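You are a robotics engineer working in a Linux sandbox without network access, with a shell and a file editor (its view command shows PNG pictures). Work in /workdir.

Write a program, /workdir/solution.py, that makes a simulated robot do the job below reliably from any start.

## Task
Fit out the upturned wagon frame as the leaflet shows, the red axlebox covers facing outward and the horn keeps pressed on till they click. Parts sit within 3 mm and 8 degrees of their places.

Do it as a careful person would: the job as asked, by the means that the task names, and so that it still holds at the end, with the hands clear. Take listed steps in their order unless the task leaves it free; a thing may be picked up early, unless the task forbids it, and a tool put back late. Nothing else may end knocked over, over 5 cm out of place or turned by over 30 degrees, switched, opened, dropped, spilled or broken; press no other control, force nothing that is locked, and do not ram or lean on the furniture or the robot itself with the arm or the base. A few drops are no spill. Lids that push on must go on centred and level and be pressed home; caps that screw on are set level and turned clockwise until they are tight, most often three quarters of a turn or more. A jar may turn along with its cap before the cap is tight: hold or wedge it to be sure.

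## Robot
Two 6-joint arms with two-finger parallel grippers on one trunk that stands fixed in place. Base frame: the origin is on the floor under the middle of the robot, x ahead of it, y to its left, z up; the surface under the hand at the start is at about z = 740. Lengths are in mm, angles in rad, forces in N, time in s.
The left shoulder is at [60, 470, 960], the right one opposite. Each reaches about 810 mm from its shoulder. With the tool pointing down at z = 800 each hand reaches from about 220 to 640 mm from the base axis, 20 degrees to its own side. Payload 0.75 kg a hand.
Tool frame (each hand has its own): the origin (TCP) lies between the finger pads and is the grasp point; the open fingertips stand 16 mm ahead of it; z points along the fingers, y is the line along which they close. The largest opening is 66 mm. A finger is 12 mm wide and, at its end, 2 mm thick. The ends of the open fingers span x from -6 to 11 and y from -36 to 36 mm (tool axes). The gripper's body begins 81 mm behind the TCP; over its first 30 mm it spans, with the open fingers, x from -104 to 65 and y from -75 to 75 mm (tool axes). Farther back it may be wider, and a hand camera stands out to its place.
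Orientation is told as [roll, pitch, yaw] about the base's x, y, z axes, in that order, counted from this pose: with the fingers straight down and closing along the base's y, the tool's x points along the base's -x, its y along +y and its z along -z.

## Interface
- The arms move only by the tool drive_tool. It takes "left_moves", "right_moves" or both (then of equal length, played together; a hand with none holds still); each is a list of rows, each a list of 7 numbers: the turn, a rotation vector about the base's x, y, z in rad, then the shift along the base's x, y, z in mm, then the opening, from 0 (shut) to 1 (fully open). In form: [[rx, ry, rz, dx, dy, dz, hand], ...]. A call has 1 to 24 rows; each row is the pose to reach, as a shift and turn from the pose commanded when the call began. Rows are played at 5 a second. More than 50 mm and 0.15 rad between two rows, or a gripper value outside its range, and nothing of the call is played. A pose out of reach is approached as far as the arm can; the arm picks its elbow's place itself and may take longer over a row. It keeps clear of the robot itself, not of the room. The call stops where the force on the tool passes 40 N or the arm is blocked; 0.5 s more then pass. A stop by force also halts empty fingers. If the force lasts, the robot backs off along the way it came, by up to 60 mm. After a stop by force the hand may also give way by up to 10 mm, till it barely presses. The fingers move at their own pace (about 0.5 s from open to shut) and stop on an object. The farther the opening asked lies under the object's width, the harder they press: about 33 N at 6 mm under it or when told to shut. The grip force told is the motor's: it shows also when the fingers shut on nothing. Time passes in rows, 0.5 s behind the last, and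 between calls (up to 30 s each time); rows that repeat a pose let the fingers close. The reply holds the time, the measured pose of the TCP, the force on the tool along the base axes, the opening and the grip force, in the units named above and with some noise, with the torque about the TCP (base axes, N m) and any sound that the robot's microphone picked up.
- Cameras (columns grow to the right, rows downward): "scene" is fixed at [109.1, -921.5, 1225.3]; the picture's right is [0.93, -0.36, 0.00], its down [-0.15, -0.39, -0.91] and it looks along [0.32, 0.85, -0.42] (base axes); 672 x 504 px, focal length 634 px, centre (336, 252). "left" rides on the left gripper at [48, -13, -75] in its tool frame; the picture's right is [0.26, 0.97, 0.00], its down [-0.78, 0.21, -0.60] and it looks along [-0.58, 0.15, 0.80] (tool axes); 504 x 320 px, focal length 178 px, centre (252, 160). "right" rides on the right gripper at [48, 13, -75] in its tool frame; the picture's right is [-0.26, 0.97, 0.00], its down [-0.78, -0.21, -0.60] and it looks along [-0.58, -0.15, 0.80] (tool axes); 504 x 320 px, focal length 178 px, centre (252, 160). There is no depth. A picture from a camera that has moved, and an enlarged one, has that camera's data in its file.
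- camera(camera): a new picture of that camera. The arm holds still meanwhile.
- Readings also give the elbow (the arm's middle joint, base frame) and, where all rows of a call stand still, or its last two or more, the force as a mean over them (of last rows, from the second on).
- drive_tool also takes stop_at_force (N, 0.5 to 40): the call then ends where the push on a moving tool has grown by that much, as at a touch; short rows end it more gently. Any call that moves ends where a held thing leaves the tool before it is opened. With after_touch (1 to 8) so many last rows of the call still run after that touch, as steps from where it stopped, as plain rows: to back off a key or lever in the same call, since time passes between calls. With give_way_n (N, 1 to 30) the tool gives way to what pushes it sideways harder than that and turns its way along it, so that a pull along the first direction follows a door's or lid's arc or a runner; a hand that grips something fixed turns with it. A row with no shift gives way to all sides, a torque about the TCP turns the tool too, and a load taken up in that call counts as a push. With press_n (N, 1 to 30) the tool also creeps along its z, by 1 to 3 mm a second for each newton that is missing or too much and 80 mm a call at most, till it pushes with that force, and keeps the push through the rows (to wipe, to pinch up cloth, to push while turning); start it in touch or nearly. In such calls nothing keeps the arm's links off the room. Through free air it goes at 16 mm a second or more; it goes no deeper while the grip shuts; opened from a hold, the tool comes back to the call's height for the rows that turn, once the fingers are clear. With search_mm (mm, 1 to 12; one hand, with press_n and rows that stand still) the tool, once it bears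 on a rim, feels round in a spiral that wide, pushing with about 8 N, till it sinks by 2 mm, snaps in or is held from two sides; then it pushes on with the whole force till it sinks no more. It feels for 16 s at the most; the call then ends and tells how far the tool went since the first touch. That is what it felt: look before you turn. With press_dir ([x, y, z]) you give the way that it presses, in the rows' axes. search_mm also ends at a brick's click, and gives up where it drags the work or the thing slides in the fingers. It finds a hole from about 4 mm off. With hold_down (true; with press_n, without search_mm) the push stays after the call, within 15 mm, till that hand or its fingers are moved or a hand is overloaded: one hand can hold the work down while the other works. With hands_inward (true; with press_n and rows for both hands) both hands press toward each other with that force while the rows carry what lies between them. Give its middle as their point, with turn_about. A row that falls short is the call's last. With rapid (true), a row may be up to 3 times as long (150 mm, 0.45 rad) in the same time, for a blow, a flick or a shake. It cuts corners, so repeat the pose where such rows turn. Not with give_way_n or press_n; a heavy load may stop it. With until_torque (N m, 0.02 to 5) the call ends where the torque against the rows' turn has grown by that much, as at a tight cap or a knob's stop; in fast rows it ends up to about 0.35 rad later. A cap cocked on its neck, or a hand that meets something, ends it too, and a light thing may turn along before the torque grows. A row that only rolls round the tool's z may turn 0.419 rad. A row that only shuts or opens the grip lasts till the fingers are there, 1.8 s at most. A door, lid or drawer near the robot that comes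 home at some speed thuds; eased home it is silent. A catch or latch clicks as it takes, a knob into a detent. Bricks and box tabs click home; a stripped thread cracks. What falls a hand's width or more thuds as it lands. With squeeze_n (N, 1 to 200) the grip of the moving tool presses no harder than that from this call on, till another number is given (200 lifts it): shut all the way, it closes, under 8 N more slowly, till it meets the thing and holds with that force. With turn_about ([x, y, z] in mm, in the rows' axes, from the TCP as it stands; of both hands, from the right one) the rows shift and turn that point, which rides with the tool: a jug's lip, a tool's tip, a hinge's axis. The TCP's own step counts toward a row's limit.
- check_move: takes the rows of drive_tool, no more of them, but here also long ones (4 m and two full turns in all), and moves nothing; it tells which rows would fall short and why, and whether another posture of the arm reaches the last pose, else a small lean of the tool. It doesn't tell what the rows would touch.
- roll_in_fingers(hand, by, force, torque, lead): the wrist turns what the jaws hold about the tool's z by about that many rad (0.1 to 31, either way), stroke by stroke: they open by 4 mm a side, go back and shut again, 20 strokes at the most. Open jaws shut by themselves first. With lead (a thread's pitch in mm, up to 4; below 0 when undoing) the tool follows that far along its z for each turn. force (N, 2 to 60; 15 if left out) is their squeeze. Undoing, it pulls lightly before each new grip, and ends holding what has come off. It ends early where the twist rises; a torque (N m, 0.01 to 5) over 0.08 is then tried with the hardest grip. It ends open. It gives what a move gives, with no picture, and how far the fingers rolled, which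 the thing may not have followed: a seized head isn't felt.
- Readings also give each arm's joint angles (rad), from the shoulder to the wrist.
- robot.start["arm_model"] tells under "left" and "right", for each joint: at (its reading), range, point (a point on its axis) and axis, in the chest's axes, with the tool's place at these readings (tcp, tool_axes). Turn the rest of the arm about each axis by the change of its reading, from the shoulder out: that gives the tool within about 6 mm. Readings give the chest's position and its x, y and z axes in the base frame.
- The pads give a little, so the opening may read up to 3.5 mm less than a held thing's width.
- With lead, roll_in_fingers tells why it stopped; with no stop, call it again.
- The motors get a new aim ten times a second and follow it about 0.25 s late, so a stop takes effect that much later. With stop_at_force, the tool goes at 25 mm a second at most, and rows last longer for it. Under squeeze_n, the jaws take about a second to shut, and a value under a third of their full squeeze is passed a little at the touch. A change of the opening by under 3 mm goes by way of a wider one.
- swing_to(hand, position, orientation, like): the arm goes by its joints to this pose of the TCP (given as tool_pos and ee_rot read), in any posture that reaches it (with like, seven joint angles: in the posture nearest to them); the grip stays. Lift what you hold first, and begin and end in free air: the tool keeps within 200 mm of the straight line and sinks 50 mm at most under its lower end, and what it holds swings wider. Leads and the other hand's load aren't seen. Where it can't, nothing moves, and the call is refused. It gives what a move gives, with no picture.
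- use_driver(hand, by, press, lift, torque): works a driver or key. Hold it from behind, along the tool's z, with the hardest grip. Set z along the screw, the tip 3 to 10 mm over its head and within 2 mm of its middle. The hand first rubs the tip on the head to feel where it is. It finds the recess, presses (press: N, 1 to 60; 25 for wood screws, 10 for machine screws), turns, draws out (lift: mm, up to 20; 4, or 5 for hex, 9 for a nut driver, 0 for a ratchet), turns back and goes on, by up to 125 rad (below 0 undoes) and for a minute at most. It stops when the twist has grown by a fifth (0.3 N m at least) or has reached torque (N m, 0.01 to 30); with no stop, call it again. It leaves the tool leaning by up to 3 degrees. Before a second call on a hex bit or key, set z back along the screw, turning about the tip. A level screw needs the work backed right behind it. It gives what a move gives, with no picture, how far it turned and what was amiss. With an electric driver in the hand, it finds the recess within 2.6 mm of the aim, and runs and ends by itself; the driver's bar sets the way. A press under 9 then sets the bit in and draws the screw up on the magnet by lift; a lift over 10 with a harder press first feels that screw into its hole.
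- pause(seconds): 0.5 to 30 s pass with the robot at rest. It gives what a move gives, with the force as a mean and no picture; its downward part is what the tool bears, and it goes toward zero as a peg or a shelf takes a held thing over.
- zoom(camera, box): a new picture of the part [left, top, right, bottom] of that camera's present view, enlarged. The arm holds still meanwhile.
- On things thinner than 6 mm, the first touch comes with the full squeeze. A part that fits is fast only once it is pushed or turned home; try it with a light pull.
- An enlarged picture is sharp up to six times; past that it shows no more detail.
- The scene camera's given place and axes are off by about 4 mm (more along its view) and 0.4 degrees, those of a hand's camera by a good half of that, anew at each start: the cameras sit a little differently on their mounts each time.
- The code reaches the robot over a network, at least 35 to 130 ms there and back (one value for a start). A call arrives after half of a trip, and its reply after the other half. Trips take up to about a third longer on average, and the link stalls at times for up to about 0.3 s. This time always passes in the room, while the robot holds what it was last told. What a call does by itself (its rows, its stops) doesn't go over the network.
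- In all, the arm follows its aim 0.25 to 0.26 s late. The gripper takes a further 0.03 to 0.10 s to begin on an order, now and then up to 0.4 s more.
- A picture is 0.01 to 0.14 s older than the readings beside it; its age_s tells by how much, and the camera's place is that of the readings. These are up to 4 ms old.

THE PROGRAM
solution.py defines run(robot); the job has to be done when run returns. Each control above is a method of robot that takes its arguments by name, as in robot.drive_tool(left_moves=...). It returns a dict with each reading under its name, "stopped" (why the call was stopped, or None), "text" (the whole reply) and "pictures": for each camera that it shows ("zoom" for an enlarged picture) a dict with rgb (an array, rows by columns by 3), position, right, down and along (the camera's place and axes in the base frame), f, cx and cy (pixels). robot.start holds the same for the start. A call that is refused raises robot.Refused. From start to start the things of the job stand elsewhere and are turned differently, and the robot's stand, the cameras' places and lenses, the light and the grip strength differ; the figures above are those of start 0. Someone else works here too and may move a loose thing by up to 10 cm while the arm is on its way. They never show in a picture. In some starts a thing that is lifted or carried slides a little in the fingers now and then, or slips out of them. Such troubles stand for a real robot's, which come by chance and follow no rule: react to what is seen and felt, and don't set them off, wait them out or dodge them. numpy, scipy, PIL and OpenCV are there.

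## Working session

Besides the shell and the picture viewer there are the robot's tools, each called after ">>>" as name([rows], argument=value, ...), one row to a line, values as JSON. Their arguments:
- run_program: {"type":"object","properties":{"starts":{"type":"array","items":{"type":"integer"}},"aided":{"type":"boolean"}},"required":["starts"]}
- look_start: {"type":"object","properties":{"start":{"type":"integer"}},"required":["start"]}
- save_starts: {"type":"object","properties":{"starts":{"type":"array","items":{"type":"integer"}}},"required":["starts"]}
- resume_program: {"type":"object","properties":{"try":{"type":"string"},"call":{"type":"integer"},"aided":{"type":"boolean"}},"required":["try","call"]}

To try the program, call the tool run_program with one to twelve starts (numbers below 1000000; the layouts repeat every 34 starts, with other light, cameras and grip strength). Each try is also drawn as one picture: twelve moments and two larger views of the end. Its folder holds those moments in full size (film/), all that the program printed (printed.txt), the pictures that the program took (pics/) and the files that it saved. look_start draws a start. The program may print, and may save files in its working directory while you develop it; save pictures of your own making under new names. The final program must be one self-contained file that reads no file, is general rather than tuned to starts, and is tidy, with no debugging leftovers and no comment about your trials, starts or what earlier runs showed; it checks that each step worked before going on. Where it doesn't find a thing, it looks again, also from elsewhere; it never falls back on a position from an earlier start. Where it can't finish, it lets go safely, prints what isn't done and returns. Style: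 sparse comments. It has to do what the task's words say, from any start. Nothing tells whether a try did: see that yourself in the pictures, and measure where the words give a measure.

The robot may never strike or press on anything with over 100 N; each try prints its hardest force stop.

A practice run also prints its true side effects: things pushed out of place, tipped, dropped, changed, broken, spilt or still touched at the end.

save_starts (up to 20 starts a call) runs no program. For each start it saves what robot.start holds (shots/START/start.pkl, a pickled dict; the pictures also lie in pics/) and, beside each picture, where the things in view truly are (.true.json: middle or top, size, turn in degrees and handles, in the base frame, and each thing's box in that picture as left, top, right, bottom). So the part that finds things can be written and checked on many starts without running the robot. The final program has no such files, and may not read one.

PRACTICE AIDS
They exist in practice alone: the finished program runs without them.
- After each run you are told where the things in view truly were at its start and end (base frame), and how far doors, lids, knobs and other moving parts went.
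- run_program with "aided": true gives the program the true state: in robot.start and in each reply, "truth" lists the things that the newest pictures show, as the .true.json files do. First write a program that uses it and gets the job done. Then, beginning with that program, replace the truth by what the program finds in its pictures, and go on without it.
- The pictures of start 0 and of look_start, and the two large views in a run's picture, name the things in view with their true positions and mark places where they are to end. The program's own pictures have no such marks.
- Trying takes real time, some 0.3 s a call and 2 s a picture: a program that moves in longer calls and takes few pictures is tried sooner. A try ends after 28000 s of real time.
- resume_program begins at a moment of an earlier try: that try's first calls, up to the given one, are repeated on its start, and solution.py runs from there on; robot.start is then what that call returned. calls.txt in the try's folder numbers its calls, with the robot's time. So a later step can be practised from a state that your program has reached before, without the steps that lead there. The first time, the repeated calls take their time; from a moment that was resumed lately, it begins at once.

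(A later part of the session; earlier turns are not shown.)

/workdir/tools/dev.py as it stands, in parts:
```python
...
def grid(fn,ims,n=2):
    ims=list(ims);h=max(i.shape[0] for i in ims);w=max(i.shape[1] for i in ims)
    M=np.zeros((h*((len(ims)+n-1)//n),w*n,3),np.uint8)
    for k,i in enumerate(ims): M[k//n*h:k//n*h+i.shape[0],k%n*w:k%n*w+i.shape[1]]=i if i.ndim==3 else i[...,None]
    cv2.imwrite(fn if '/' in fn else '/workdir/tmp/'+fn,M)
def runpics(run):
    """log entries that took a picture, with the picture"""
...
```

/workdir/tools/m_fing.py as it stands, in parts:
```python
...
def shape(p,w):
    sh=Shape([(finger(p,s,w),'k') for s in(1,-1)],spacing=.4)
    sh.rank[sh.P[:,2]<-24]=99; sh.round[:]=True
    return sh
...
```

View /workdir/tmp/lay.png

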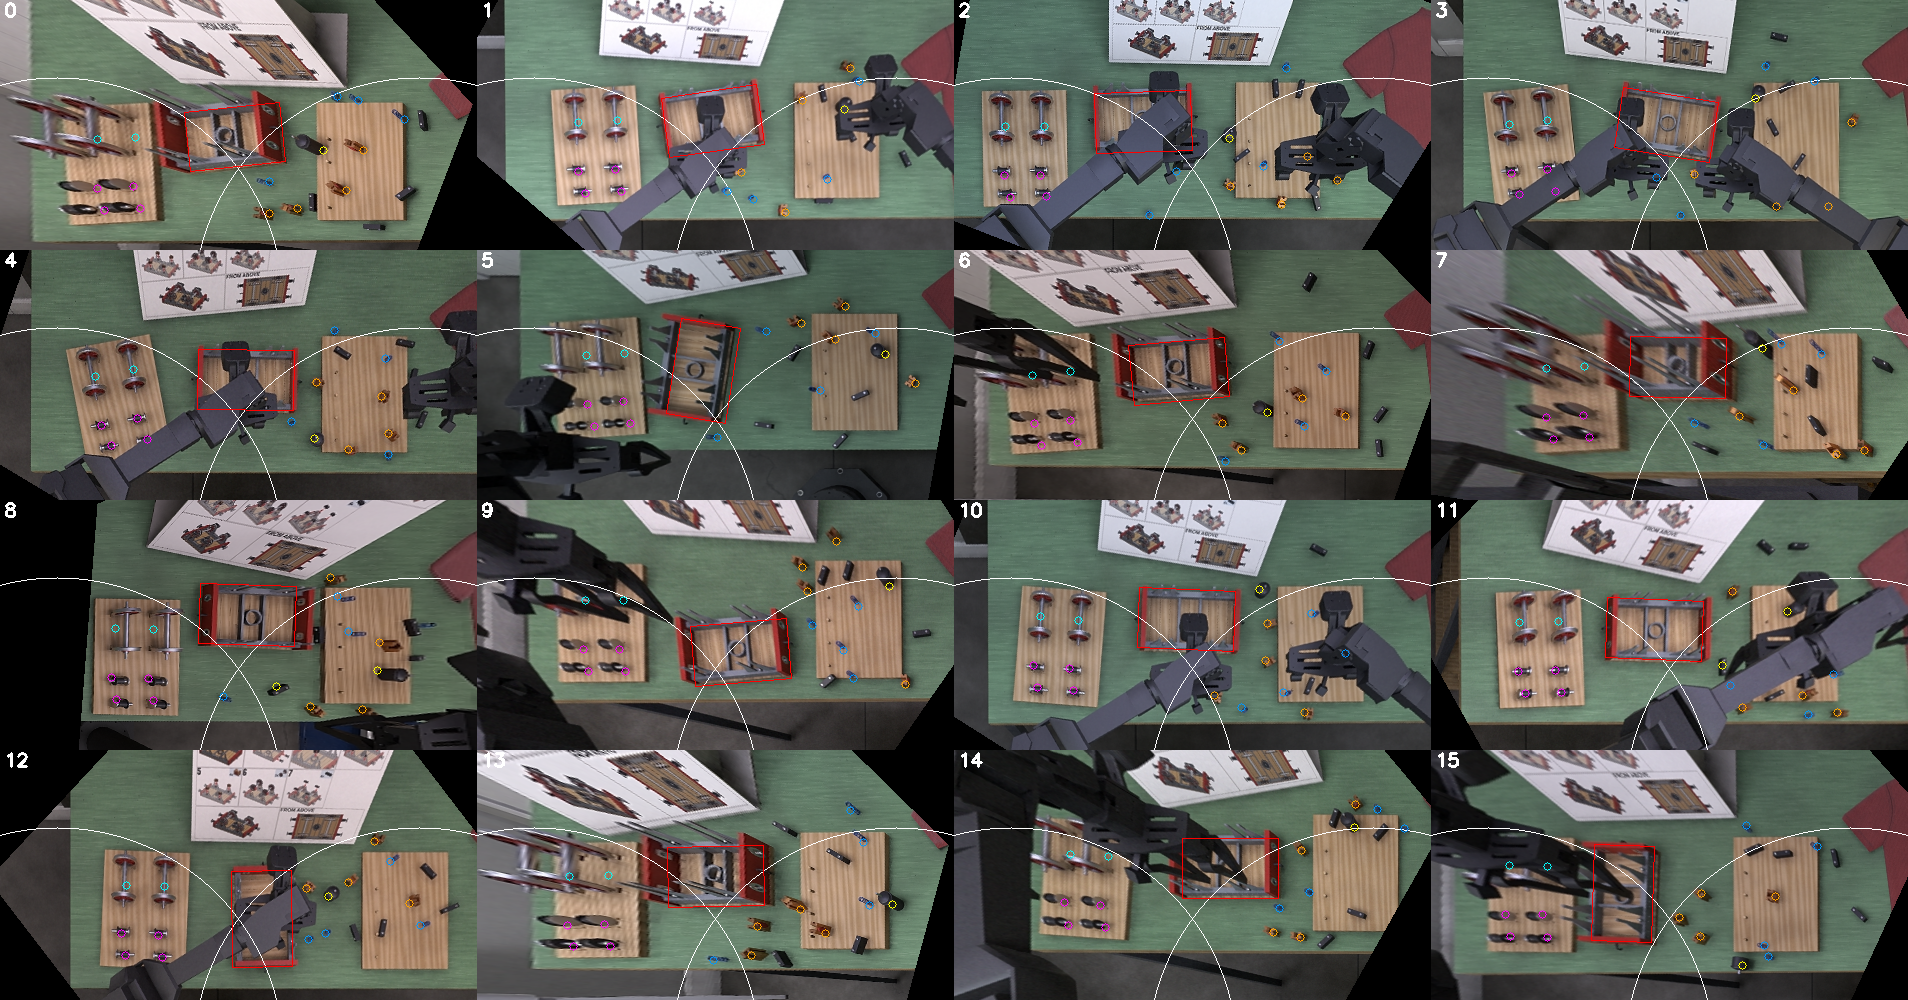

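>>> run_program(starts=[0,1,2,3,4,5,7,8,9,10,14,15], aided=true)

```text
start 0: the program ran to its end; ended at 67 s after 73 calls; force stops 0; side effects: none; picture: runs/017_start0/film.png
truly, at the start (base frame, mm): wagon frame middle [494.0, 9.0, 774.0], turned -84.0 degrees; axle spring middle [599.0, -257.0, 746.0], turned -92.0 degrees; axlebox middle [296.0, -80.0, 750.0], turned -4.0 degrees; buffer middle [304.0, 349.0, 762.0], turned 3.0 degrees; axle spring middle [377.0, -80.0, 749.0], turned 61.0 degrees; axlebox middle [355.0, -281.0, 760.0], turned 38.0 degrees; buffer middle [309.0, 254.0, 762.0], turned 3.0 degrees; axle spring middle [588.0, -313.0, 749.0], turned 28.0 degrees; axlebox middle [460.0, -325.0, 760.0], turned -105.0 degrees; buffer middle [361.0, 367.0, 762.0], turned -177.0 degrees; axle spring middle [540.0, -432.0, 759.0], turned -112.0 degrees; axlebox middle [307.0, -153.0, 750.0], turned 61.0 degrees; buffer middle [366.0, 272.0, 762.0], turned -177.0 degrees; wheelset middle [487.0, 367.0, 781.0], turned -87.0 degrees; wheelset middle [493.0, 267.0, 781.0], turned -87.0 degrees; brake cylinder middle [460.0, -221.0, 771.0], turned 65.0 degrees
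truly, at the end (base frame, mm): wagon frame middle [494.0, 9.0, 774.0], turned -84.0 degrees; axle spring middle [599.0, -257.0, 746.0], turned -92.0 degrees; axlebox middle [296.0, -80.0, 750.0], turned -4.0 degrees; buffer middle [304.0, 349.0, 762.0], turned 3.0 degrees; axle spring middle [377.0, -80.0, 749.0], turned 61.0 degrees; axlebox middle [355.0, -281.0, 760.0], turned 38.0 degrees; buffer middle [309.0, 254.0, 762.0], turned 3.0 degrees; axle spring middle [588.0, -313.0, 749.0], turned 28.0 degrees; axlebox middle [460.0, -325.0, 760.0], turned -105.0 degrees; buffer middle [361.0, 367.0, 762.0], turned -177.0 degrees; axle spring middle [540.0, -432.0, 759.0], turned -112.0 degrees; axlebox middle [307.0, -153.0, 750.0], turned 61.0 degrees; buffer middle [366.0, 272.0, 762.0], turned -177.0 degrees; wheelset middle [487.0, 367.0, 781.0], turned -87.0 degrees; wheelset middle [493.0, 267.0, 781.0], turned -87.0 degrees; brake cylinder middle [460.0, -221.0, 771.0], turned 65.0 degrees

start 1: the program ran to its end; ended at 69 s after 73 calls; force stops 0; side effects: none; picture: runs/017_start1/film.png
truly, at the start (base frame, mm): wagon frame middle [535.0, 6.0, 774.0], turned -82.0 degrees; axle spring middle [637.0, -374.0, 749.0], turned 142.0 degrees; axlebox middle [588.0, -226.0, 760.0], turned 131.0 degrees; buffer middle [348.0, 338.0, 762.0], turned 3.0 degrees; axle spring middle [332.0, -100.0, 749.0], turned -84.0 degrees; axlebox middle [298.0, -181.0, 750.0], turned 177.0 degrees; buffer middle [353.0, 244.0, 762.0], turned 3.0 degrees; axle spring middle [383.0, -292.0, 759.0], turned -175.0 degrees; axlebox middle [672.0, -351.0, 750.0], turned -105.0 degrees; buffer middle [405.0, 356.0, 762.0], turned -177.0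 degrees; axle spring middle [352.0, -31.0, 749.0], turned -13.0 degrees; axlebox middle [401.0, -67.0, 750.0], turned -62.0 degrees; buffer middle [410.0, 261.0, 762.0], turned -177.0 degrees; wheelset middle [532.0, 356.0, 781.0], turned -87.0 degrees; wheelset middle [537.0, 256.0, 781.0], turned -87.0 degrees; brake cylinder middle [565.0, -335.0, 771.0], turned -112.0 degrees
truly, at the end (base frame, mm): wagon frame middle [535.0, 6.0, 774.0], turned -82.0 degrees; axle spring middle [637.0, -374.0, 749.0], turned 142.0 degrees; axlebox middle [588.0, -226.0, 760.0], turned 131.0 degrees; buffer middle [348.0, 338.0, 762.0], turned 3.0 degrees; axle spring middle [332.0, -100.0, 749.0], turned -84.0 degrees; axlebox middle [298.0, -181.0, 750.0], turned 177.0 degrees; buffer middle [353.0, 244.0, 762.0], turned 3.0 degrees; axle spring middle [383.0, -292.0, 759.0], turned -175.0 degrees; axlebox middle [672.0, -351.0, 750.0], turned -105.0 degrees; buffer middle [405.0, 356.0, 762.0], turned -177.0 degrees; axle spring middle [352.0, -31.0, 749.0], turned -13.0 degrees; axlebox middle [401.0, -67.0, 750.0], turned -62.0 degrees; buffer middle [410.0, 261.0, 762.0], turned -177.0 degrees; wheelset middle [532.0, 356.0, 781.0], turned -87.0 degrees; wheelset middle [537.0, 256.0, 781.0], turned -87.0 degrees; brake cylinder middle [565.0, -335.0, 771.0], turned -112.0 degrees

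start 2: the program ran to its end; ended at 65 s after 73 calls; force stops 0; side effects: none; picture: runs/017_start2/film.png
truly, at the start (base frame, mm): wagon frame middle [533.0, 128.0, 774.0], turned -88.0 degrees; axle spring middle [673.0, -244.0, 749.0], turned 67.0 degrees; axlebox middle [443.0, -298.0, 760.0], turned 113.0 degrees; buffer middle [336.0, 474.0, 762.0], turned 1.0 degrees; axle spring middle [416.0, -185.0, 759.0], turned 91.0 degrees; axlebox middle [318.0, -231.0, 755.0], turned 178.0 degrees; buffer middle [338.0, 379.0, 762.0], turned 1.0 degrees; axle spring middle [289.0, 111.0, 749.0], turned -109.0 degrees; axlebox middle [364.0, -98.0, 750.0], turned -114.0 degrees; buffer middle [394.0, 489.0, 762.0], turned -179.0 degrees; axle spring middle [405.0, 42.0, 749.0], turned 178.0 degrees; axlebox middle [382.0, -377.0, 750.0], turned -169.0 degrees; buffer middle [395.0, 394.0, 762.0], turned -179.0 degrees; wheelset middle [520.0, 485.0, 781.0], turned -89.0 degrees; wheelset middle [522.0, 385.0, 781.0], turned -89.0 degrees; brake cylinder middle [490.0, -95.0, 761.0], turned 79.0 degrees
truly, at the end (base frame, mm): wagon frame middle [533.0, 128.0, 774.0], turned -88.0 degrees; axle spring middle [673.0, -244.0, 749.0], turned 67.0 degrees; axlebox middle [443.0, -298.0, 760.0], turned 113.0 degrees; buffer middle [336.0, 474.0, 762.0], turned 1.0 degrees; axle spring middle [416.0, -185.0, 759.0], turned 91.0 degrees; axlebox middle [318.0, -231.0, 755.0], turned 178.0 degrees; buffer middle [338.0, 379.0, 762.0], turned 1.0 degrees; axle spring middle [289.0, 111.0, 749.0], turned -109.0 degrees; axlebox middle [364.0, -98.0, 750.0], turned -114.0 degrees; buffer middle [394.0, 489.0, 762.0], turned -179.0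 degrees; axle spring middle [405.0, 42.0, 749.0], turned 178.0 degrees; axlebox middle [382.0, -377.0, 750.0], turned -169.0 degrees; buffer middle [395.0, 394.0, 762.0], turned -179.0 degrees; wheelset middle [520.0, 485.0, 781.0], turned -89.0 degrees; wheelset middle [522.0, 385.0, 781.0], turned -89.0 degrees; brake cylinder middle [490.0, -95.0, 761.0], turned 79.0 degrees

start 3: the program ran to its end; ended at 70 s after 73 calls; force stops 0; side effects: none; picture: runs/017_start3/film.png
truly, at the start (base frame, mm): wagon frame middle [525.0, 7.0, 774.0], turned -99.0 degrees; axle spring middle [289.0, -28.0, 749.0], turned 119.0 degrees; axlebox middle [397.0, -65.0, 750.0], turned 104.0 degrees; buffer middle [344.0, 390.0, 762.0], turned 6.0 degrees; axle spring middle [676.0, -250.0, 749.0], turned 12.0 degrees; axlebox middle [532.0, -472.0, 750.0], turned 161.0 degrees; buffer middle [353.0, 296.0, 762.0], turned 6.0 degrees; axle spring middle [389.0, 34.0, 749.0], turned -26.0 degrees; axlebox middle [313.0, -278.0, 750.0], turned -102.0 degrees; buffer middle [400.0, 410.0, 762.0], turned -174.0 degrees; axle spring middle [637.0, -376.0, 749.0], turned -39.0 degrees; axlebox middle [314.0, -413.0, 754.0], turned 6.0 degrees; buffer middle [410.0, 316.0, 762.0], turned -174.0 degrees; wheelset middle [526.0, 417.0, 781.0], turned -84.0 degrees; wheelset middle [537.0, 317.0, 781.0], turned -84.0 degrees; brake cylinder middle [594.0, -224.0, 771.0], turned -69.0 degrees
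truly, at the end (base frame, mm): wagon frame middle [525.0, 7.0, 774.0], turned -99.0 degrees; axle spring middle [289.0, -28.0, 749.0], turned 119.0 degrees; axlebox middle [397.0, -65.0, 750.0], turned 104.0 degrees; buffer middle [344.0, 390.0, 762.0], turned 6.0 degrees; axle spring middle [676.0, -250.0, 749.0], turned 12.0 degrees; axlebox middle [532.0, -472.0, 750.0], turned 161.0 degrees; buffer middle [353.0, 296.0, 762.0], turned 6.0 degrees; axle spring middle [389.0, 34.0, 749.0], turned -26.0 degrees; axlebox middle [313.0, -278.0, 750.0], turned -102.0 degrees; buffer middle [400.0, 410.0, 762.0], turned -174.0 degrees; axle spring middle [637.0, -376.0, 749.0], turned -39.0 degrees; axlebox middle [314.0, -413.0, 754.0], turned 6.0 degrees; buffer middle [410.0, 316.0, 762.0], turned -174.0 degrees; wheelset middle [526.0, 417.0, 781.0], turned -84.0 degrees; wheelset middle [537.0, 317.0, 781.0], turned -84.0 degrees; brake cylinder middle [594.0, -224.0, 771.0], turned -69.0 degrees

start 4: the program ran to its end; ended at 67 s after 73 calls; force stops 0; side effects: none; picture: runs/017_start4/film.png
truly, at the start (base frame, mm): wagon frame middle [512.0, -19.0, 774.0], turned -91.0 degrees; axle spring middle [642.0, -250.0, 749.0], turned 167.0 degrees; axlebox middle [372.0, -391.0, 760.0], turned 46.0 degrees; buffer middle [341.0, 330.0, 762.0], turned 11.0 degrees; axle spring middle [567.0, -381.0, 759.0], turned 120.0 degrees; axlebox middle [470.0, -371.0, 760.0], turned -13.0 degrees; buffer middle [358.0, 237.0, 762.0], turned 11.0 degrees; axle spring middle [404.0, -138.0, 749.0], turned -161.0 degrees; axlebox middle [506.0, -203.0, 756.0], turned 62.0 degrees; buffer middle [395.0, 355.0, 762.0], turned -169.0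 degrees; axle spring middle [319.0, -389.0, 746.0], turned -88.0 degrees; axlebox middle [331.0, -286.0, 760.0], turned -80.0 degrees; buffer middle [413.0, 262.0, 762.0], turned -169.0 degrees; wheelset middle [520.0, 372.0, 781.0], turned -79.0 degrees; wheelset middle [539.0, 274.0, 781.0], turned -79.0 degrees; brake cylinder middle [359.0, -197.0, 765.0], turned -108.0 degrees
truly, at the end (base frame, mm): wagon frame middle [512.0, -19.0, 774.0], turned -91.0 degrees; axle spring middle [642.0, -250.0, 749.0], turned 167.0 degrees; axlebox middle [372.0, -391.0, 760.0], turned 46.0 degrees; buffer middle [341.0, 330.0, 762.0], turned 11.0 degrees; axle spring middle [567.0, -381.0, 759.0], turned 120.0 degrees; axlebox middle [470.0, -371.0, 760.0], turned -13.0 degrees; buffer middle [358.0, 237.0, 762.0], turned 11.0 degrees; axle spring middle [404.0, -138.0, 749.0], turned -161.0 degrees; axlebox middle [506.0, -203.0, 756.0], turned 62.0 degrees; buffer middle [395.0, 355.0, 762.0], turned -169.0 degrees; axle spring middle [319.0, -389.0, 746.0], turned -88.0 degrees; axlebox middle [331.0, -286.0, 760.0], turned -80.0 degrees; buffer middle [413.0, 262.0, 762.0], turned -169.0 degrees; wheelset middle [520.0, 372.0, 781.0], turned -79.0 degrees; wheelset middle [539.0, 274.0, 781.0], turned -79.0 degrees; brake cylinder middle [359.0, -197.0, 765.0], turned -108.0 degrees

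start 5: the program ran to its end; ended at 69 s after 73 calls; force stops 0; side effects: none; picture: runs/017_start5/film.png
truly, at the start (base frame, mm): wagon frame middle [535.0, 32.0, 774.0], turned -9.0 degrees; axle spring middle [638.0, -132.0, 749.0], turned 91.0 degrees; axlebox middle [504.0, -521.0, 750.0], turned -31.0 degrees; buffer middle [391.0, 315.0, 762.0], turned 4.0 degrees; axle spring middle [363.0, -5.0, 749.0], turned -9.0 degrees; axlebox middle [617.0, -313.0, 760.0], turned 38.0 degrees; buffer middle [398.0, 220.0, 762.0], turned 4.0 degrees; axle spring middle [634.0, -416.0, 759.0], turned 7.0 degrees; axlebox middle [703.0, -338.0, 750.0], turned -42.0 degrees; buffer middle [448.0, 333.0, 762.0], turned -176.0 degrees; axle spring middle [484.0, -272.0, 759.0], turned 158.0 degrees; axlebox middle [659.0, -223.0, 750.0], turned -63.0 degrees; buffer middle [455.0, 238.0, 762.0], turned -176.0 degrees; wheelset middle [575.0, 335.0, 781.0], turned -86.0 degrees; wheelset middle [582.0, 236.0, 781.0], turned -86.0 degrees; brake cylinder middle [579.0, -443.0, 771.0], turned -70.0 degrees
truly, at the end (base frame, mm): wagon frame middle [535.0, 32.0, 774.0], turned -9.0 degrees; axle spring middle [638.0, -132.0, 749.0], turned 91.0 degrees; axlebox middle [504.0, -521.0, 750.0], turned -31.0 degrees; buffer middle [391.0, 315.0, 762.0], turned 4.0 degrees; axle spring middle [363.0, -5.0, 749.0], turned -9.0 degrees; axlebox middle [617.0, -313.0, 760.0], turned 38.0 degrees; buffer middle [398.0, 220.0, 762.0], turned 4.0 degrees; axle spring middle [634.0, -416.0, 759.0], turned 7.0 degrees; axlebox middle [703.0, -338.0, 750.0], turned -42.0 degrees; buffer middle [448.0, 333.0, 762.0], turned -176.0 degrees; axle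 spring middle [484.0, -272.0, 759.0], turned 158.0 degrees; axlebox middle [659.0, -223.0, 750.0], turned -63.0 degrees; buffer middle [455.0, 238.0, 762.0], turned -176.0 degrees; wheelset middle [575.0, 335.0, 781.0], turned -86.0 degrees; wheelset middle [582.0, 236.0, 781.0], turned -86.0 degrees; brake cylinder middle [579.0, -443.0, 771.0], turned -70.0 degrees

start 7: the program ran to its end; ended at 69 s after 73 calls; force stops 0; side effects: none; picture: runs/017_start7/film.png
truly, at the start (base frame, mm): wagon frame middle [544.0, -23.0, 774.0], turned -91.0 degrees; axle spring middle [579.0, -395.0, 759.0], turned -8.0 degrees; axlebox middle [330.0, -507.0, 750.0], turned -6.0 degrees; buffer middle [357.0, 302.0, 762.0], turned 3.0 degrees; axle spring middle [399.0, -66.0, 749.0], turned 129.0 degrees; axlebox middle [318.0, -435.0, 756.0], turned -165.0 degrees; buffer middle [362.0, 207.0, 762.0], turned 3.0 degrees; axle spring middle [342.0, -245.0, 749.0], turned 66.0 degrees; axlebox middle [417.0, -181.0, 750.0], turned -115.0 degrees; buffer middle [415.0, 319.0, 762.0], turned -177.0 degrees; axle spring middle [605.0, -290.0, 759.0], turned 24.0 degrees; axlebox middle [486.0, -322.0, 760.0], turned 48.0 degrees; buffer middle [420.0, 224.0, 762.0], turned -177.0 degrees; wheelset middle [541.0, 319.0, 781.0], turned -87.0 degrees; wheelset middle [546.0, 220.0, 781.0], turned -87.0 degrees; brake cylinder middle [593.0, -243.0, 761.0], turned -167.0 degrees
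truly, at the end (base frame, mm): wagon frame middle [544.0, -23.0, 774.0], turned -91.0 degrees; axle spring middle [579.0, -395.0, 759.0], turned -8.0 degrees; axlebox middle [330.0, -507.0, 750.0], turned -6.0 degrees; buffer middle [357.0, 302.0, 762.0], turned 3.0 degrees; axle spring middle [399.0, -66.0, 749.0], turned 129.0 degrees; axlebox middle [318.0, -435.0, 756.0], turned -165.0 degrees; buffer middle [362.0, 207.0, 762.0], turned 3.0 degrees; axle spring middle [342.0, -245.0, 749.0], turned 66.0 degrees; axlebox middle [417.0, -181.0, 750.0], turned -115.0 degrees; buffer middle [415.0, 319.0, 762.0], turned -177.0 degrees; axle spring middle [605.0, -290.0, 759.0], turned 24.0 degrees; axlebox middle [486.0, -322.0, 760.0], turned 48.0 degrees; buffer middle [420.0, 224.0, 762.0], turned -177.0 degrees; wheelset middle [541.0, 319.0, 781.0], turned -87.0 degrees; wheelset middle [546.0, 220.0, 781.0], turned -87.0 degrees; brake cylinder middle [593.0, -243.0, 761.0], turned -167.0 degrees

start 8: the program ran to its end; ended at 65 s after 73 calls; force stops 0; side effects: none; picture: runs/017_start8/film.png
truly, at the start (base frame, mm): wagon frame middle [551.0, -23.0, 774.0], turned -92.0 degrees; axle spring middle [340.0, 40.0, 749.0], turned -103.0 degrees; axlebox middle [305.0, -322.0, 750.0], turned -132.0 degrees; buffer middle [331.0, 316.0, 762.0], turned -1.0 degrees; axlebox middle [480.0, -367.0, 760.0], turned 35.0 degrees; buffer middle [329.0, 221.0, 762.0], turned -1.0 degrees; axle spring middle [509.0, -285.0, 759.0], turned 6.0 degrees; axlebox middle [649.0, -239.0, 750.0], turned 113.0 degrees; buffer middle [389.0, 330.0, 762.0], turned 179.0 degrees; axle spring middle [598.0, -258.0, 759.0], turned -84.0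 degrees; axlebox middle [312.0, -188.0, 750.0], turned 44.0 degrees; buffer middle [387.0, 235.0, 762.0], turned 179.0 degrees; wheelset middle [515.0, 321.0, 781.0], turned -91.0 degrees; wheelset middle [513.0, 221.0, 781.0], turned -91.0 degrees; brake cylinder middle [406.0, -362.0, 771.0], turned 136.0 degrees; horn keep middle [364.0, -99.0, 746.0], turned 117.0 degrees
truly, at the end (base frame, mm): wagon frame middle [551.0, -23.0, 774.0], turned -92.0 degrees; axle spring middle [340.0, 40.0, 749.0], turned -103.0 degrees; axlebox middle [305.0, -322.0, 750.0], turned -132.0 degrees; buffer middle [331.0, 316.0, 762.0], turned -1.0 degrees; axle spring middle [533.0, -480.0, 749.0], turned 123.0 degrees; axlebox middle [480.0, -367.0, 760.0], turned 35.0 degrees; buffer middle [329.0, 221.0, 762.0], turned -1.0 degrees; axle spring middle [509.0, -285.0, 759.0], turned 6.0 degrees; axlebox middle [649.0, -239.0, 750.0], turned 113.0 degrees; buffer middle [389.0, 330.0, 762.0], turned 179.0 degrees; axle spring middle [598.0, -258.0, 759.0], turned -84.0 degrees; axlebox middle [312.0, -188.0, 750.0], turned 44.0 degrees; buffer middle [387.0, 235.0, 762.0], turned 179.0 degrees; wheelset middle [515.0, 321.0, 781.0], turned -91.0 degrees; wheelset middle [513.0, 221.0, 781.0], turned -91.0 degrees; brake cylinder middle [406.0, -362.0, 771.0], turned 136.0 degrees

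start 9: the program ran to its end; ended at 68 s after 73 calls; force stops 0; side effects: none; picture: runs/017_start9/film.png
truly, at the start (base frame, mm): wagon frame middle [454.0, -66.0, 774.0], turned -85.0 degrees; axle spring middle [523.0, -253.0, 749.0], turned -1.0 degrees; axlebox middle [370.0, -495.0, 750.0], turned 1.0 degrees; buffer middle [403.0, 329.0, 762.0], turned 0.0 degrees; axle spring middle [572.0, -371.0, 759.0], turned 169.0 degrees; axlebox middle [613.0, -238.0, 750.0], turned -114.0 degrees; buffer middle [404.0, 234.0, 762.0], turned 0.0 degrees; axle spring middle [459.0, -334.0, 759.0], turned 148.0 degrees; axlebox middle [743.0, -314.0, 750.0], turned 136.0 degrees; buffer middle [461.0, 344.0, 762.0], turned -180.0 degrees; axle spring middle [385.0, -359.0, 759.0], turned -126.0 degrees; axlebox middle [674.0, -227.0, 750.0], turned 74.0 degrees; buffer middle [462.0, 249.0, 762.0], turned -180.0 degrees; wheelset middle [588.0, 338.0, 781.0], turned -90.0 degrees; wheelset middle [588.0, 238.0, 781.0], turned -90.0 degrees; brake cylinder middle [624.0, -453.0, 771.0], turned 103.0 degrees
truly, at the end (base frame, mm): wagon frame middle [454.0, -66.0, 774.0], turned -85.0 degrees; axle spring middle [523.0, -253.0, 749.0], turned -1.0 degrees; axlebox middle [370.0, -495.0, 750.0], turned 1.0 degrees; buffer middle [403.0, 329.0, 762.0], turned 0.0 degrees; axle spring middle [572.0, -371.0, 759.0], turned 169.0 degrees; axlebox middle [613.0, -238.0, 750.0], turned -114.0 degrees; axle spring middle [459.0, -334.0, 759.0], turned 148.0 degrees; axlebox middle [743.0, -314.0, 750.0], turned 136.0 degrees; buffer middle [461.0, 344.0, 762.0], turned -180.0 degrees; axle spring middle [385.0, -359.0, 759.0], turned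 -126.0 degrees; buffer middle [462.0, 249.0, 762.0], turned -180.0 degrees; wheelset middle [588.0, 338.0, 781.0], turned -90.0 degrees; wheelset middle [588.0, 238.0, 781.0], turned -90.0 degrees; brake cylinder middle [624.0, -453.0, 771.0], turned 103.0 degrees; horn keep middle [636.0, -291.0, 756.0], turned 161.0 degrees; horn keep middle [648.0, -354.0, 756.0], turned 163.0 degrees

start 10: the program ran to its end; ended at 70 s after 73 calls; force stops 0; side effects: none; picture: runs/017_start10/film.png
truly, at the start (base frame, mm): wagon frame middle [539.0, 16.0, 774.0], turned -92.0 degrees; axle spring middle [310.0, -128.0, 749.0], turned 45.0 degrees; axlebox middle [530.0, -194.0, 753.0], turned -150.0 degrees; buffer middle [362.0, 404.0, 762.0], turned -5.0 degrees; axle spring middle [554.0, -309.0, 759.0], turned 102.0 degrees; axlebox middle [341.0, -56.0, 750.0], turned 166.0 degrees; buffer middle [354.0, 310.0, 762.0], turned -5.0 degrees; axle spring middle [452.0, -398.0, 759.0], turned -1.0 degrees; axlebox middle [433.0, -189.0, 750.0], turned 119.0 degrees; buffer middle [421.0, 414.0, 762.0], turned 175.0 degrees; axle spring middle [350.0, -236.0, 759.0], turned 66.0 degrees; axlebox middle [298.0, -292.0, 750.0], turned -9.0 degrees; buffer middle [413.0, 319.0, 762.0], turned 175.0 degrees; wheelset middle [547.0, 396.0, 781.0], turned -95.0 degrees; wheelset middle [538.0, 297.0, 781.0], turned -95.0 degrees; brake cylinder middle [617.0, -173.0, 761.0], turned 93.0 degrees
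truly, at the end (base frame, mm): wagon frame middle [539.0, 16.0, 774.0], turned -92.0 degrees; axle spring middle [310.0, -128.0, 749.0], turned 45.0 degrees; axlebox middle [530.0, -194.0, 753.0], turned -150.0 degrees; buffer middle [362.0, 404.0, 762.0], turned -5.0 degrees; axle spring middle [554.0, -309.0, 759.0], turned 102.0 degrees; axlebox middle [341.0, -56.0, 750.0], turned 166.0 degrees; buffer middle [354.0, 310.0, 762.0], turned -5.0 degrees; axle spring middle [452.0, -398.0, 759.0], turned -1.0 degrees; axlebox middle [433.0, -189.0, 750.0], turned 119.0 degrees; buffer middle [421.0, 414.0, 762.0], turned 175.0 degrees; axle spring middle [350.0, -236.0, 759.0], turned 66.0 degrees; axlebox middle [298.0, -292.0, 750.0], turned -9.0 degrees; buffer middle [413.0, 319.0, 762.0], turned 175.0 degrees; wheelset middle [547.0, 396.0, 781.0], turned -95.0 degrees; wheelset middle [538.0, 297.0, 781.0], turned -95.0 degrees; brake cylinder middle [617.0, -173.0, 761.0], turned 93.0 degrees

start 14: the program ran to its end; ended at 63 s after 73 calls; force stops 0; side effects: none; picture: runs/017_start14/film.png
truly, at the start (base frame, mm): wagon frame middle [543.0, -99.0, 774.0], turned -90.0 degrees; axle spring middle [696.0, -481.0, 749.0], turned 68.0 degrees; axlebox middle [363.0, -280.0, 750.0], turned -92.0 degrees; buffer middle [394.0, 322.0, 762.0], turned -4.0 degrees; axle spring middle [480.0, -304.0, 749.0], turned 135.0 degrees; axlebox middle [708.0, -425.0, 750.0], turned -54.0 degrees; buffer middle [388.0, 227.0, 762.0], turned -4.0 degrees; axle spring middle [439.0, -226.0, 749.0], turned 179.0 degrees; axlebox middle [375.0, -210.0, 750.0], turned -108.0 degrees; buffer middle [453.0, 333.0, 762.0], turned 176.0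 degrees; axle spring middle [646.0, -551.0, 746.0], turned 4.0 degrees; axlebox middle [590.0, -284.0, 750.0], turned -145.0 degrees; buffer middle [447.0, 238.0, 762.0], turned 176.0 degrees; wheelset middle [579.0, 318.0, 781.0], turned -94.0 degrees; wheelset middle [572.0, 218.0, 781.0], turned -94.0 degrees; brake cylinder middle [648.0, -420.0, 771.0], turned -90.0 degrees
truly, at the end (base frame, mm): wagon frame middle [543.0, -99.0, 774.0], turned -90.0 degrees; axle spring middle [696.0, -481.0, 749.0], turned 68.0 degrees; axlebox middle [363.0, -280.0, 750.0], turned -92.0 degrees; buffer middle [394.0, 322.0, 762.0], turned -4.0 degrees; axle spring middle [480.0, -304.0, 749.0], turned 135.0 degrees; axlebox middle [708.0, -425.0, 750.0], turned -54.0 degrees; buffer middle [388.0, 227.0, 762.0], turned -4.0 degrees; axle spring middle [439.0, -226.0, 749.0], turned 179.0 degrees; axlebox middle [375.0, -210.0, 750.0], turned -108.0 degrees; buffer middle [453.0, 333.0, 762.0], turned 176.0 degrees; axle spring middle [646.0, -551.0, 746.0], turned 4.0 degrees; axlebox middle [590.0, -284.0, 750.0], turned -145.0 degrees; buffer middle [447.0, 238.0, 762.0], turned 176.0 degrees; wheelset middle [579.0, 318.0, 781.0], turned -94.0 degrees; wheelset middle [572.0, 218.0, 781.0], turned -94.0 degrees; brake cylinder middle [648.0, -420.0, 771.0], turned -90.0 degrees

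start 15: the program ran to its end; ended at 64 s after 73 calls; force stops 0; side effects: none; picture: runs/017_start15/film.png
truly, at the start (base frame, mm): wagon frame middle [477.0, 121.0, 774.0], turned 178.0 degrees; axle spring middle [314.0, -258.0, 749.0], turned 149.0 degrees; axlebox middle [366.0, -80.0, 750.0], turned 143.0 degrees; buffer middle [365.0, 413.0, 762.0], turned -1.0 degrees; axle spring middle [342.0, -248.0, 759.0], turned 116.0 degrees; axlebox middle [469.0, -276.0, 760.0], turned 171.0 degrees; buffer middle [363.0, 318.0, 762.0], turned -1.0 degrees; axle spring middle [653.0, -200.0, 749.0], turned -152.0 degrees; axlebox middle [414.0, -25.0, 750.0], turned -161.0 degrees; buffer middle [423.0, 426.0, 762.0], turned 179.0 degrees; axle spring middle [598.0, -384.0, 759.0], turned -120.0 degrees; axlebox middle [478.0, -83.0, 750.0], turned -134.0 degrees; buffer middle [422.0, 331.0, 762.0], turned 179.0 degrees; wheelset middle [550.0, 417.0, 781.0], turned -91.0 degrees; wheelset middle [548.0, 317.0, 781.0], turned -91.0 degrees; brake cylinder middle [291.0, -189.0, 757.0], turned -88.0 degrees
truly, at the end (base frame, mm): wagon frame middle [477.0, 121.0, 774.0], turned 178.0 degrees; axle spring middle [314.0, -258.0, 749.0], turned 149.0 degrees; axlebox middle [366.0, -80.0, 750.0], turned 143.0 degrees; buffer middle [365.0, 413.0, 762.0], turned -1.0 degrees; axle spring middle [342.0, -248.0, 759.0], turned 116.0 degrees; axlebox middle [469.0, -276.0, 760.0], turned 171.0 degrees; buffer middle [363.0, 318.0, 762.0], turned -1.0 degrees; axlebox middle [414.0, -25.0, 750.0], turned -161.0 degrees; buffer middle [423.0, 426.0, 762.0], turned 179.0 degrees; axle spring middle [598.0, -384.0, 759.0], turned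 -120.0 degrees; axlebox middle [478.0, -83.0, 750.0], turned -134.0 degrees; buffer middle [422.0, 331.0, 762.0], turned 179.0 degrees; wheelset middle [550.0, 417.0, 781.0], turned -91.0 degrees; wheelset middle [548.0, 317.0, 781.0], turned -91.0 degrees; brake cylinder middle [291.0, -189.0, 757.0], turned -88.0 degrees; horn keep middle [592.0, -225.0, 756.0], turned 113.0 degrees
```

```bash
cd /workdir && ls runs/017_start0/pics | head -70 | tr '\n' ' '; cat >> tools/dev.py <<'E'
def survey(n,run='017'):
    L,E=runpics(f'{run}_start{n}'); S=pickle.load(open(f'/workdir/runs/{run}_start{n}/S.pkl','rb'))
    for s,e in zip(S,E): s['pic']=e['pic']; s['file']=e['file']; s['truth']=e['rep'].get('truth')
    return L,S
E
cat > tmp/t1.py <<'E'
exec(open('/workdir/tools/dev.py').read())
L,S=survey(int(sys.argv[1]))
print([(s['arm'][0],s['tag'],s['pic']['rgb'].shape[:2]) for s in S])
grid('a.png',[cv2.resize(s['pic']['rgb'][:,:,::-1],(504,320),interpolation=cv2.INTER_AREA) for s in S if s['tag'] in('first','cal','wide')],4)
E
python tmp/t1.py 0
```

```text
000_left.json 000_left.png 000_right.json 000_right.png 000_scene.json 000_scene.png 006_left.json 006_left.png 008_left.json 008_left.png 009_zoom.json 009_zoom.png 011_left.json 011_left.png 012_zoom.json 012_zoom.png 015_left.json 015_left.png 019_left.json 019_left.png 021_left.json 021_left.png 023_zoom.json 023_zoom.png 025_left.json 025_left.png 026_zoom.json 026_zoom.png 027_zoom.json 027_zoom.png 029_left.json 029_left.png 030_zoom.json 030_zoom.png 031_zoom.json 031_zoom.png 034_left.json 034_left.png 035_zoom.json 035_zoom.png 036_zoom.json 036_zoom.png 040_right.json 040_right.png 042_right.json 042_right.png 043_zoom.json 043_zoom.png 045_right.json 045_right.png 046_zoom.json 046_zoom.png 049_right.json 049_right.png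 053_right.json 053_right.png 055_right.json 055_right.png 056_zoom.json 056_zoom.png 059_right.json 059_right.png 060_zoom.json 060_zoom.png 061_zoom.json 061_zoom.png 063_right.json 063_right.png 064_zoom.json 064_zoom.png [('l', 'first', (320, 504)), ('l', 'cal', (320, 504)), ('l', 'fing', (320, 504)), ('l', 'cal', (320, 504)), ('l', 'fing', (320, 504)), ('l', 'cal', (320, 504)), ('l', 'cal', (320, 504)), ('l', 'cal', (320, 504)), ('l', 'fing', (320, 504)), ('l', 'wide', (320, 504)), ('l', 'half', (320, 504)), ('l', 'half', (320, 504)), ('l', 'wide', (320, 504)), ('l', 'half', (320, 504)), ('l', 'half', (320, 504)), ('l', 'wide', (320, 504)), ('l', 'half', (320, 504)), ('l', 'half', (320, 504)), ('r', 'first', (320, 504)), ('r', 'cal', (320, 504)), ('r', 'fing', (320, 504)), ('r', 'cal', (320, 504)), ('r', 'fing', (320, 504)), ('r', 'cal', (320, 504)), ('r', 'cal', (320, 504)), ('r', 'cal', (320, 504)), ('r', 'fing', (320, 504)), ('r', 'wide', (320, 504)), ('r', 'half', (320, 504)), ('r', 'half', (320, 504)), ('r', 'wide', (320, 504)), ('r', 'half', (320, 504)), ('r', 'half', (320, 504)), ('r', 'wide', (320, 504)), ('r', 'half', (320, 504)), ('r', 'half', (320, 504)), ('r', 'wide', (320, 504)), ('r', 'half', (320, 504)), ('r', 'half', (320, 504)), ('r', 'wide', (320, 504)), ('r', 'half', (320, 504)), ('r', 'half', (320, 504)), ('r', 'wide', (320, 504)), ('r', 'half', (320, 504)), ('r', 'half', (320, 504))]
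```

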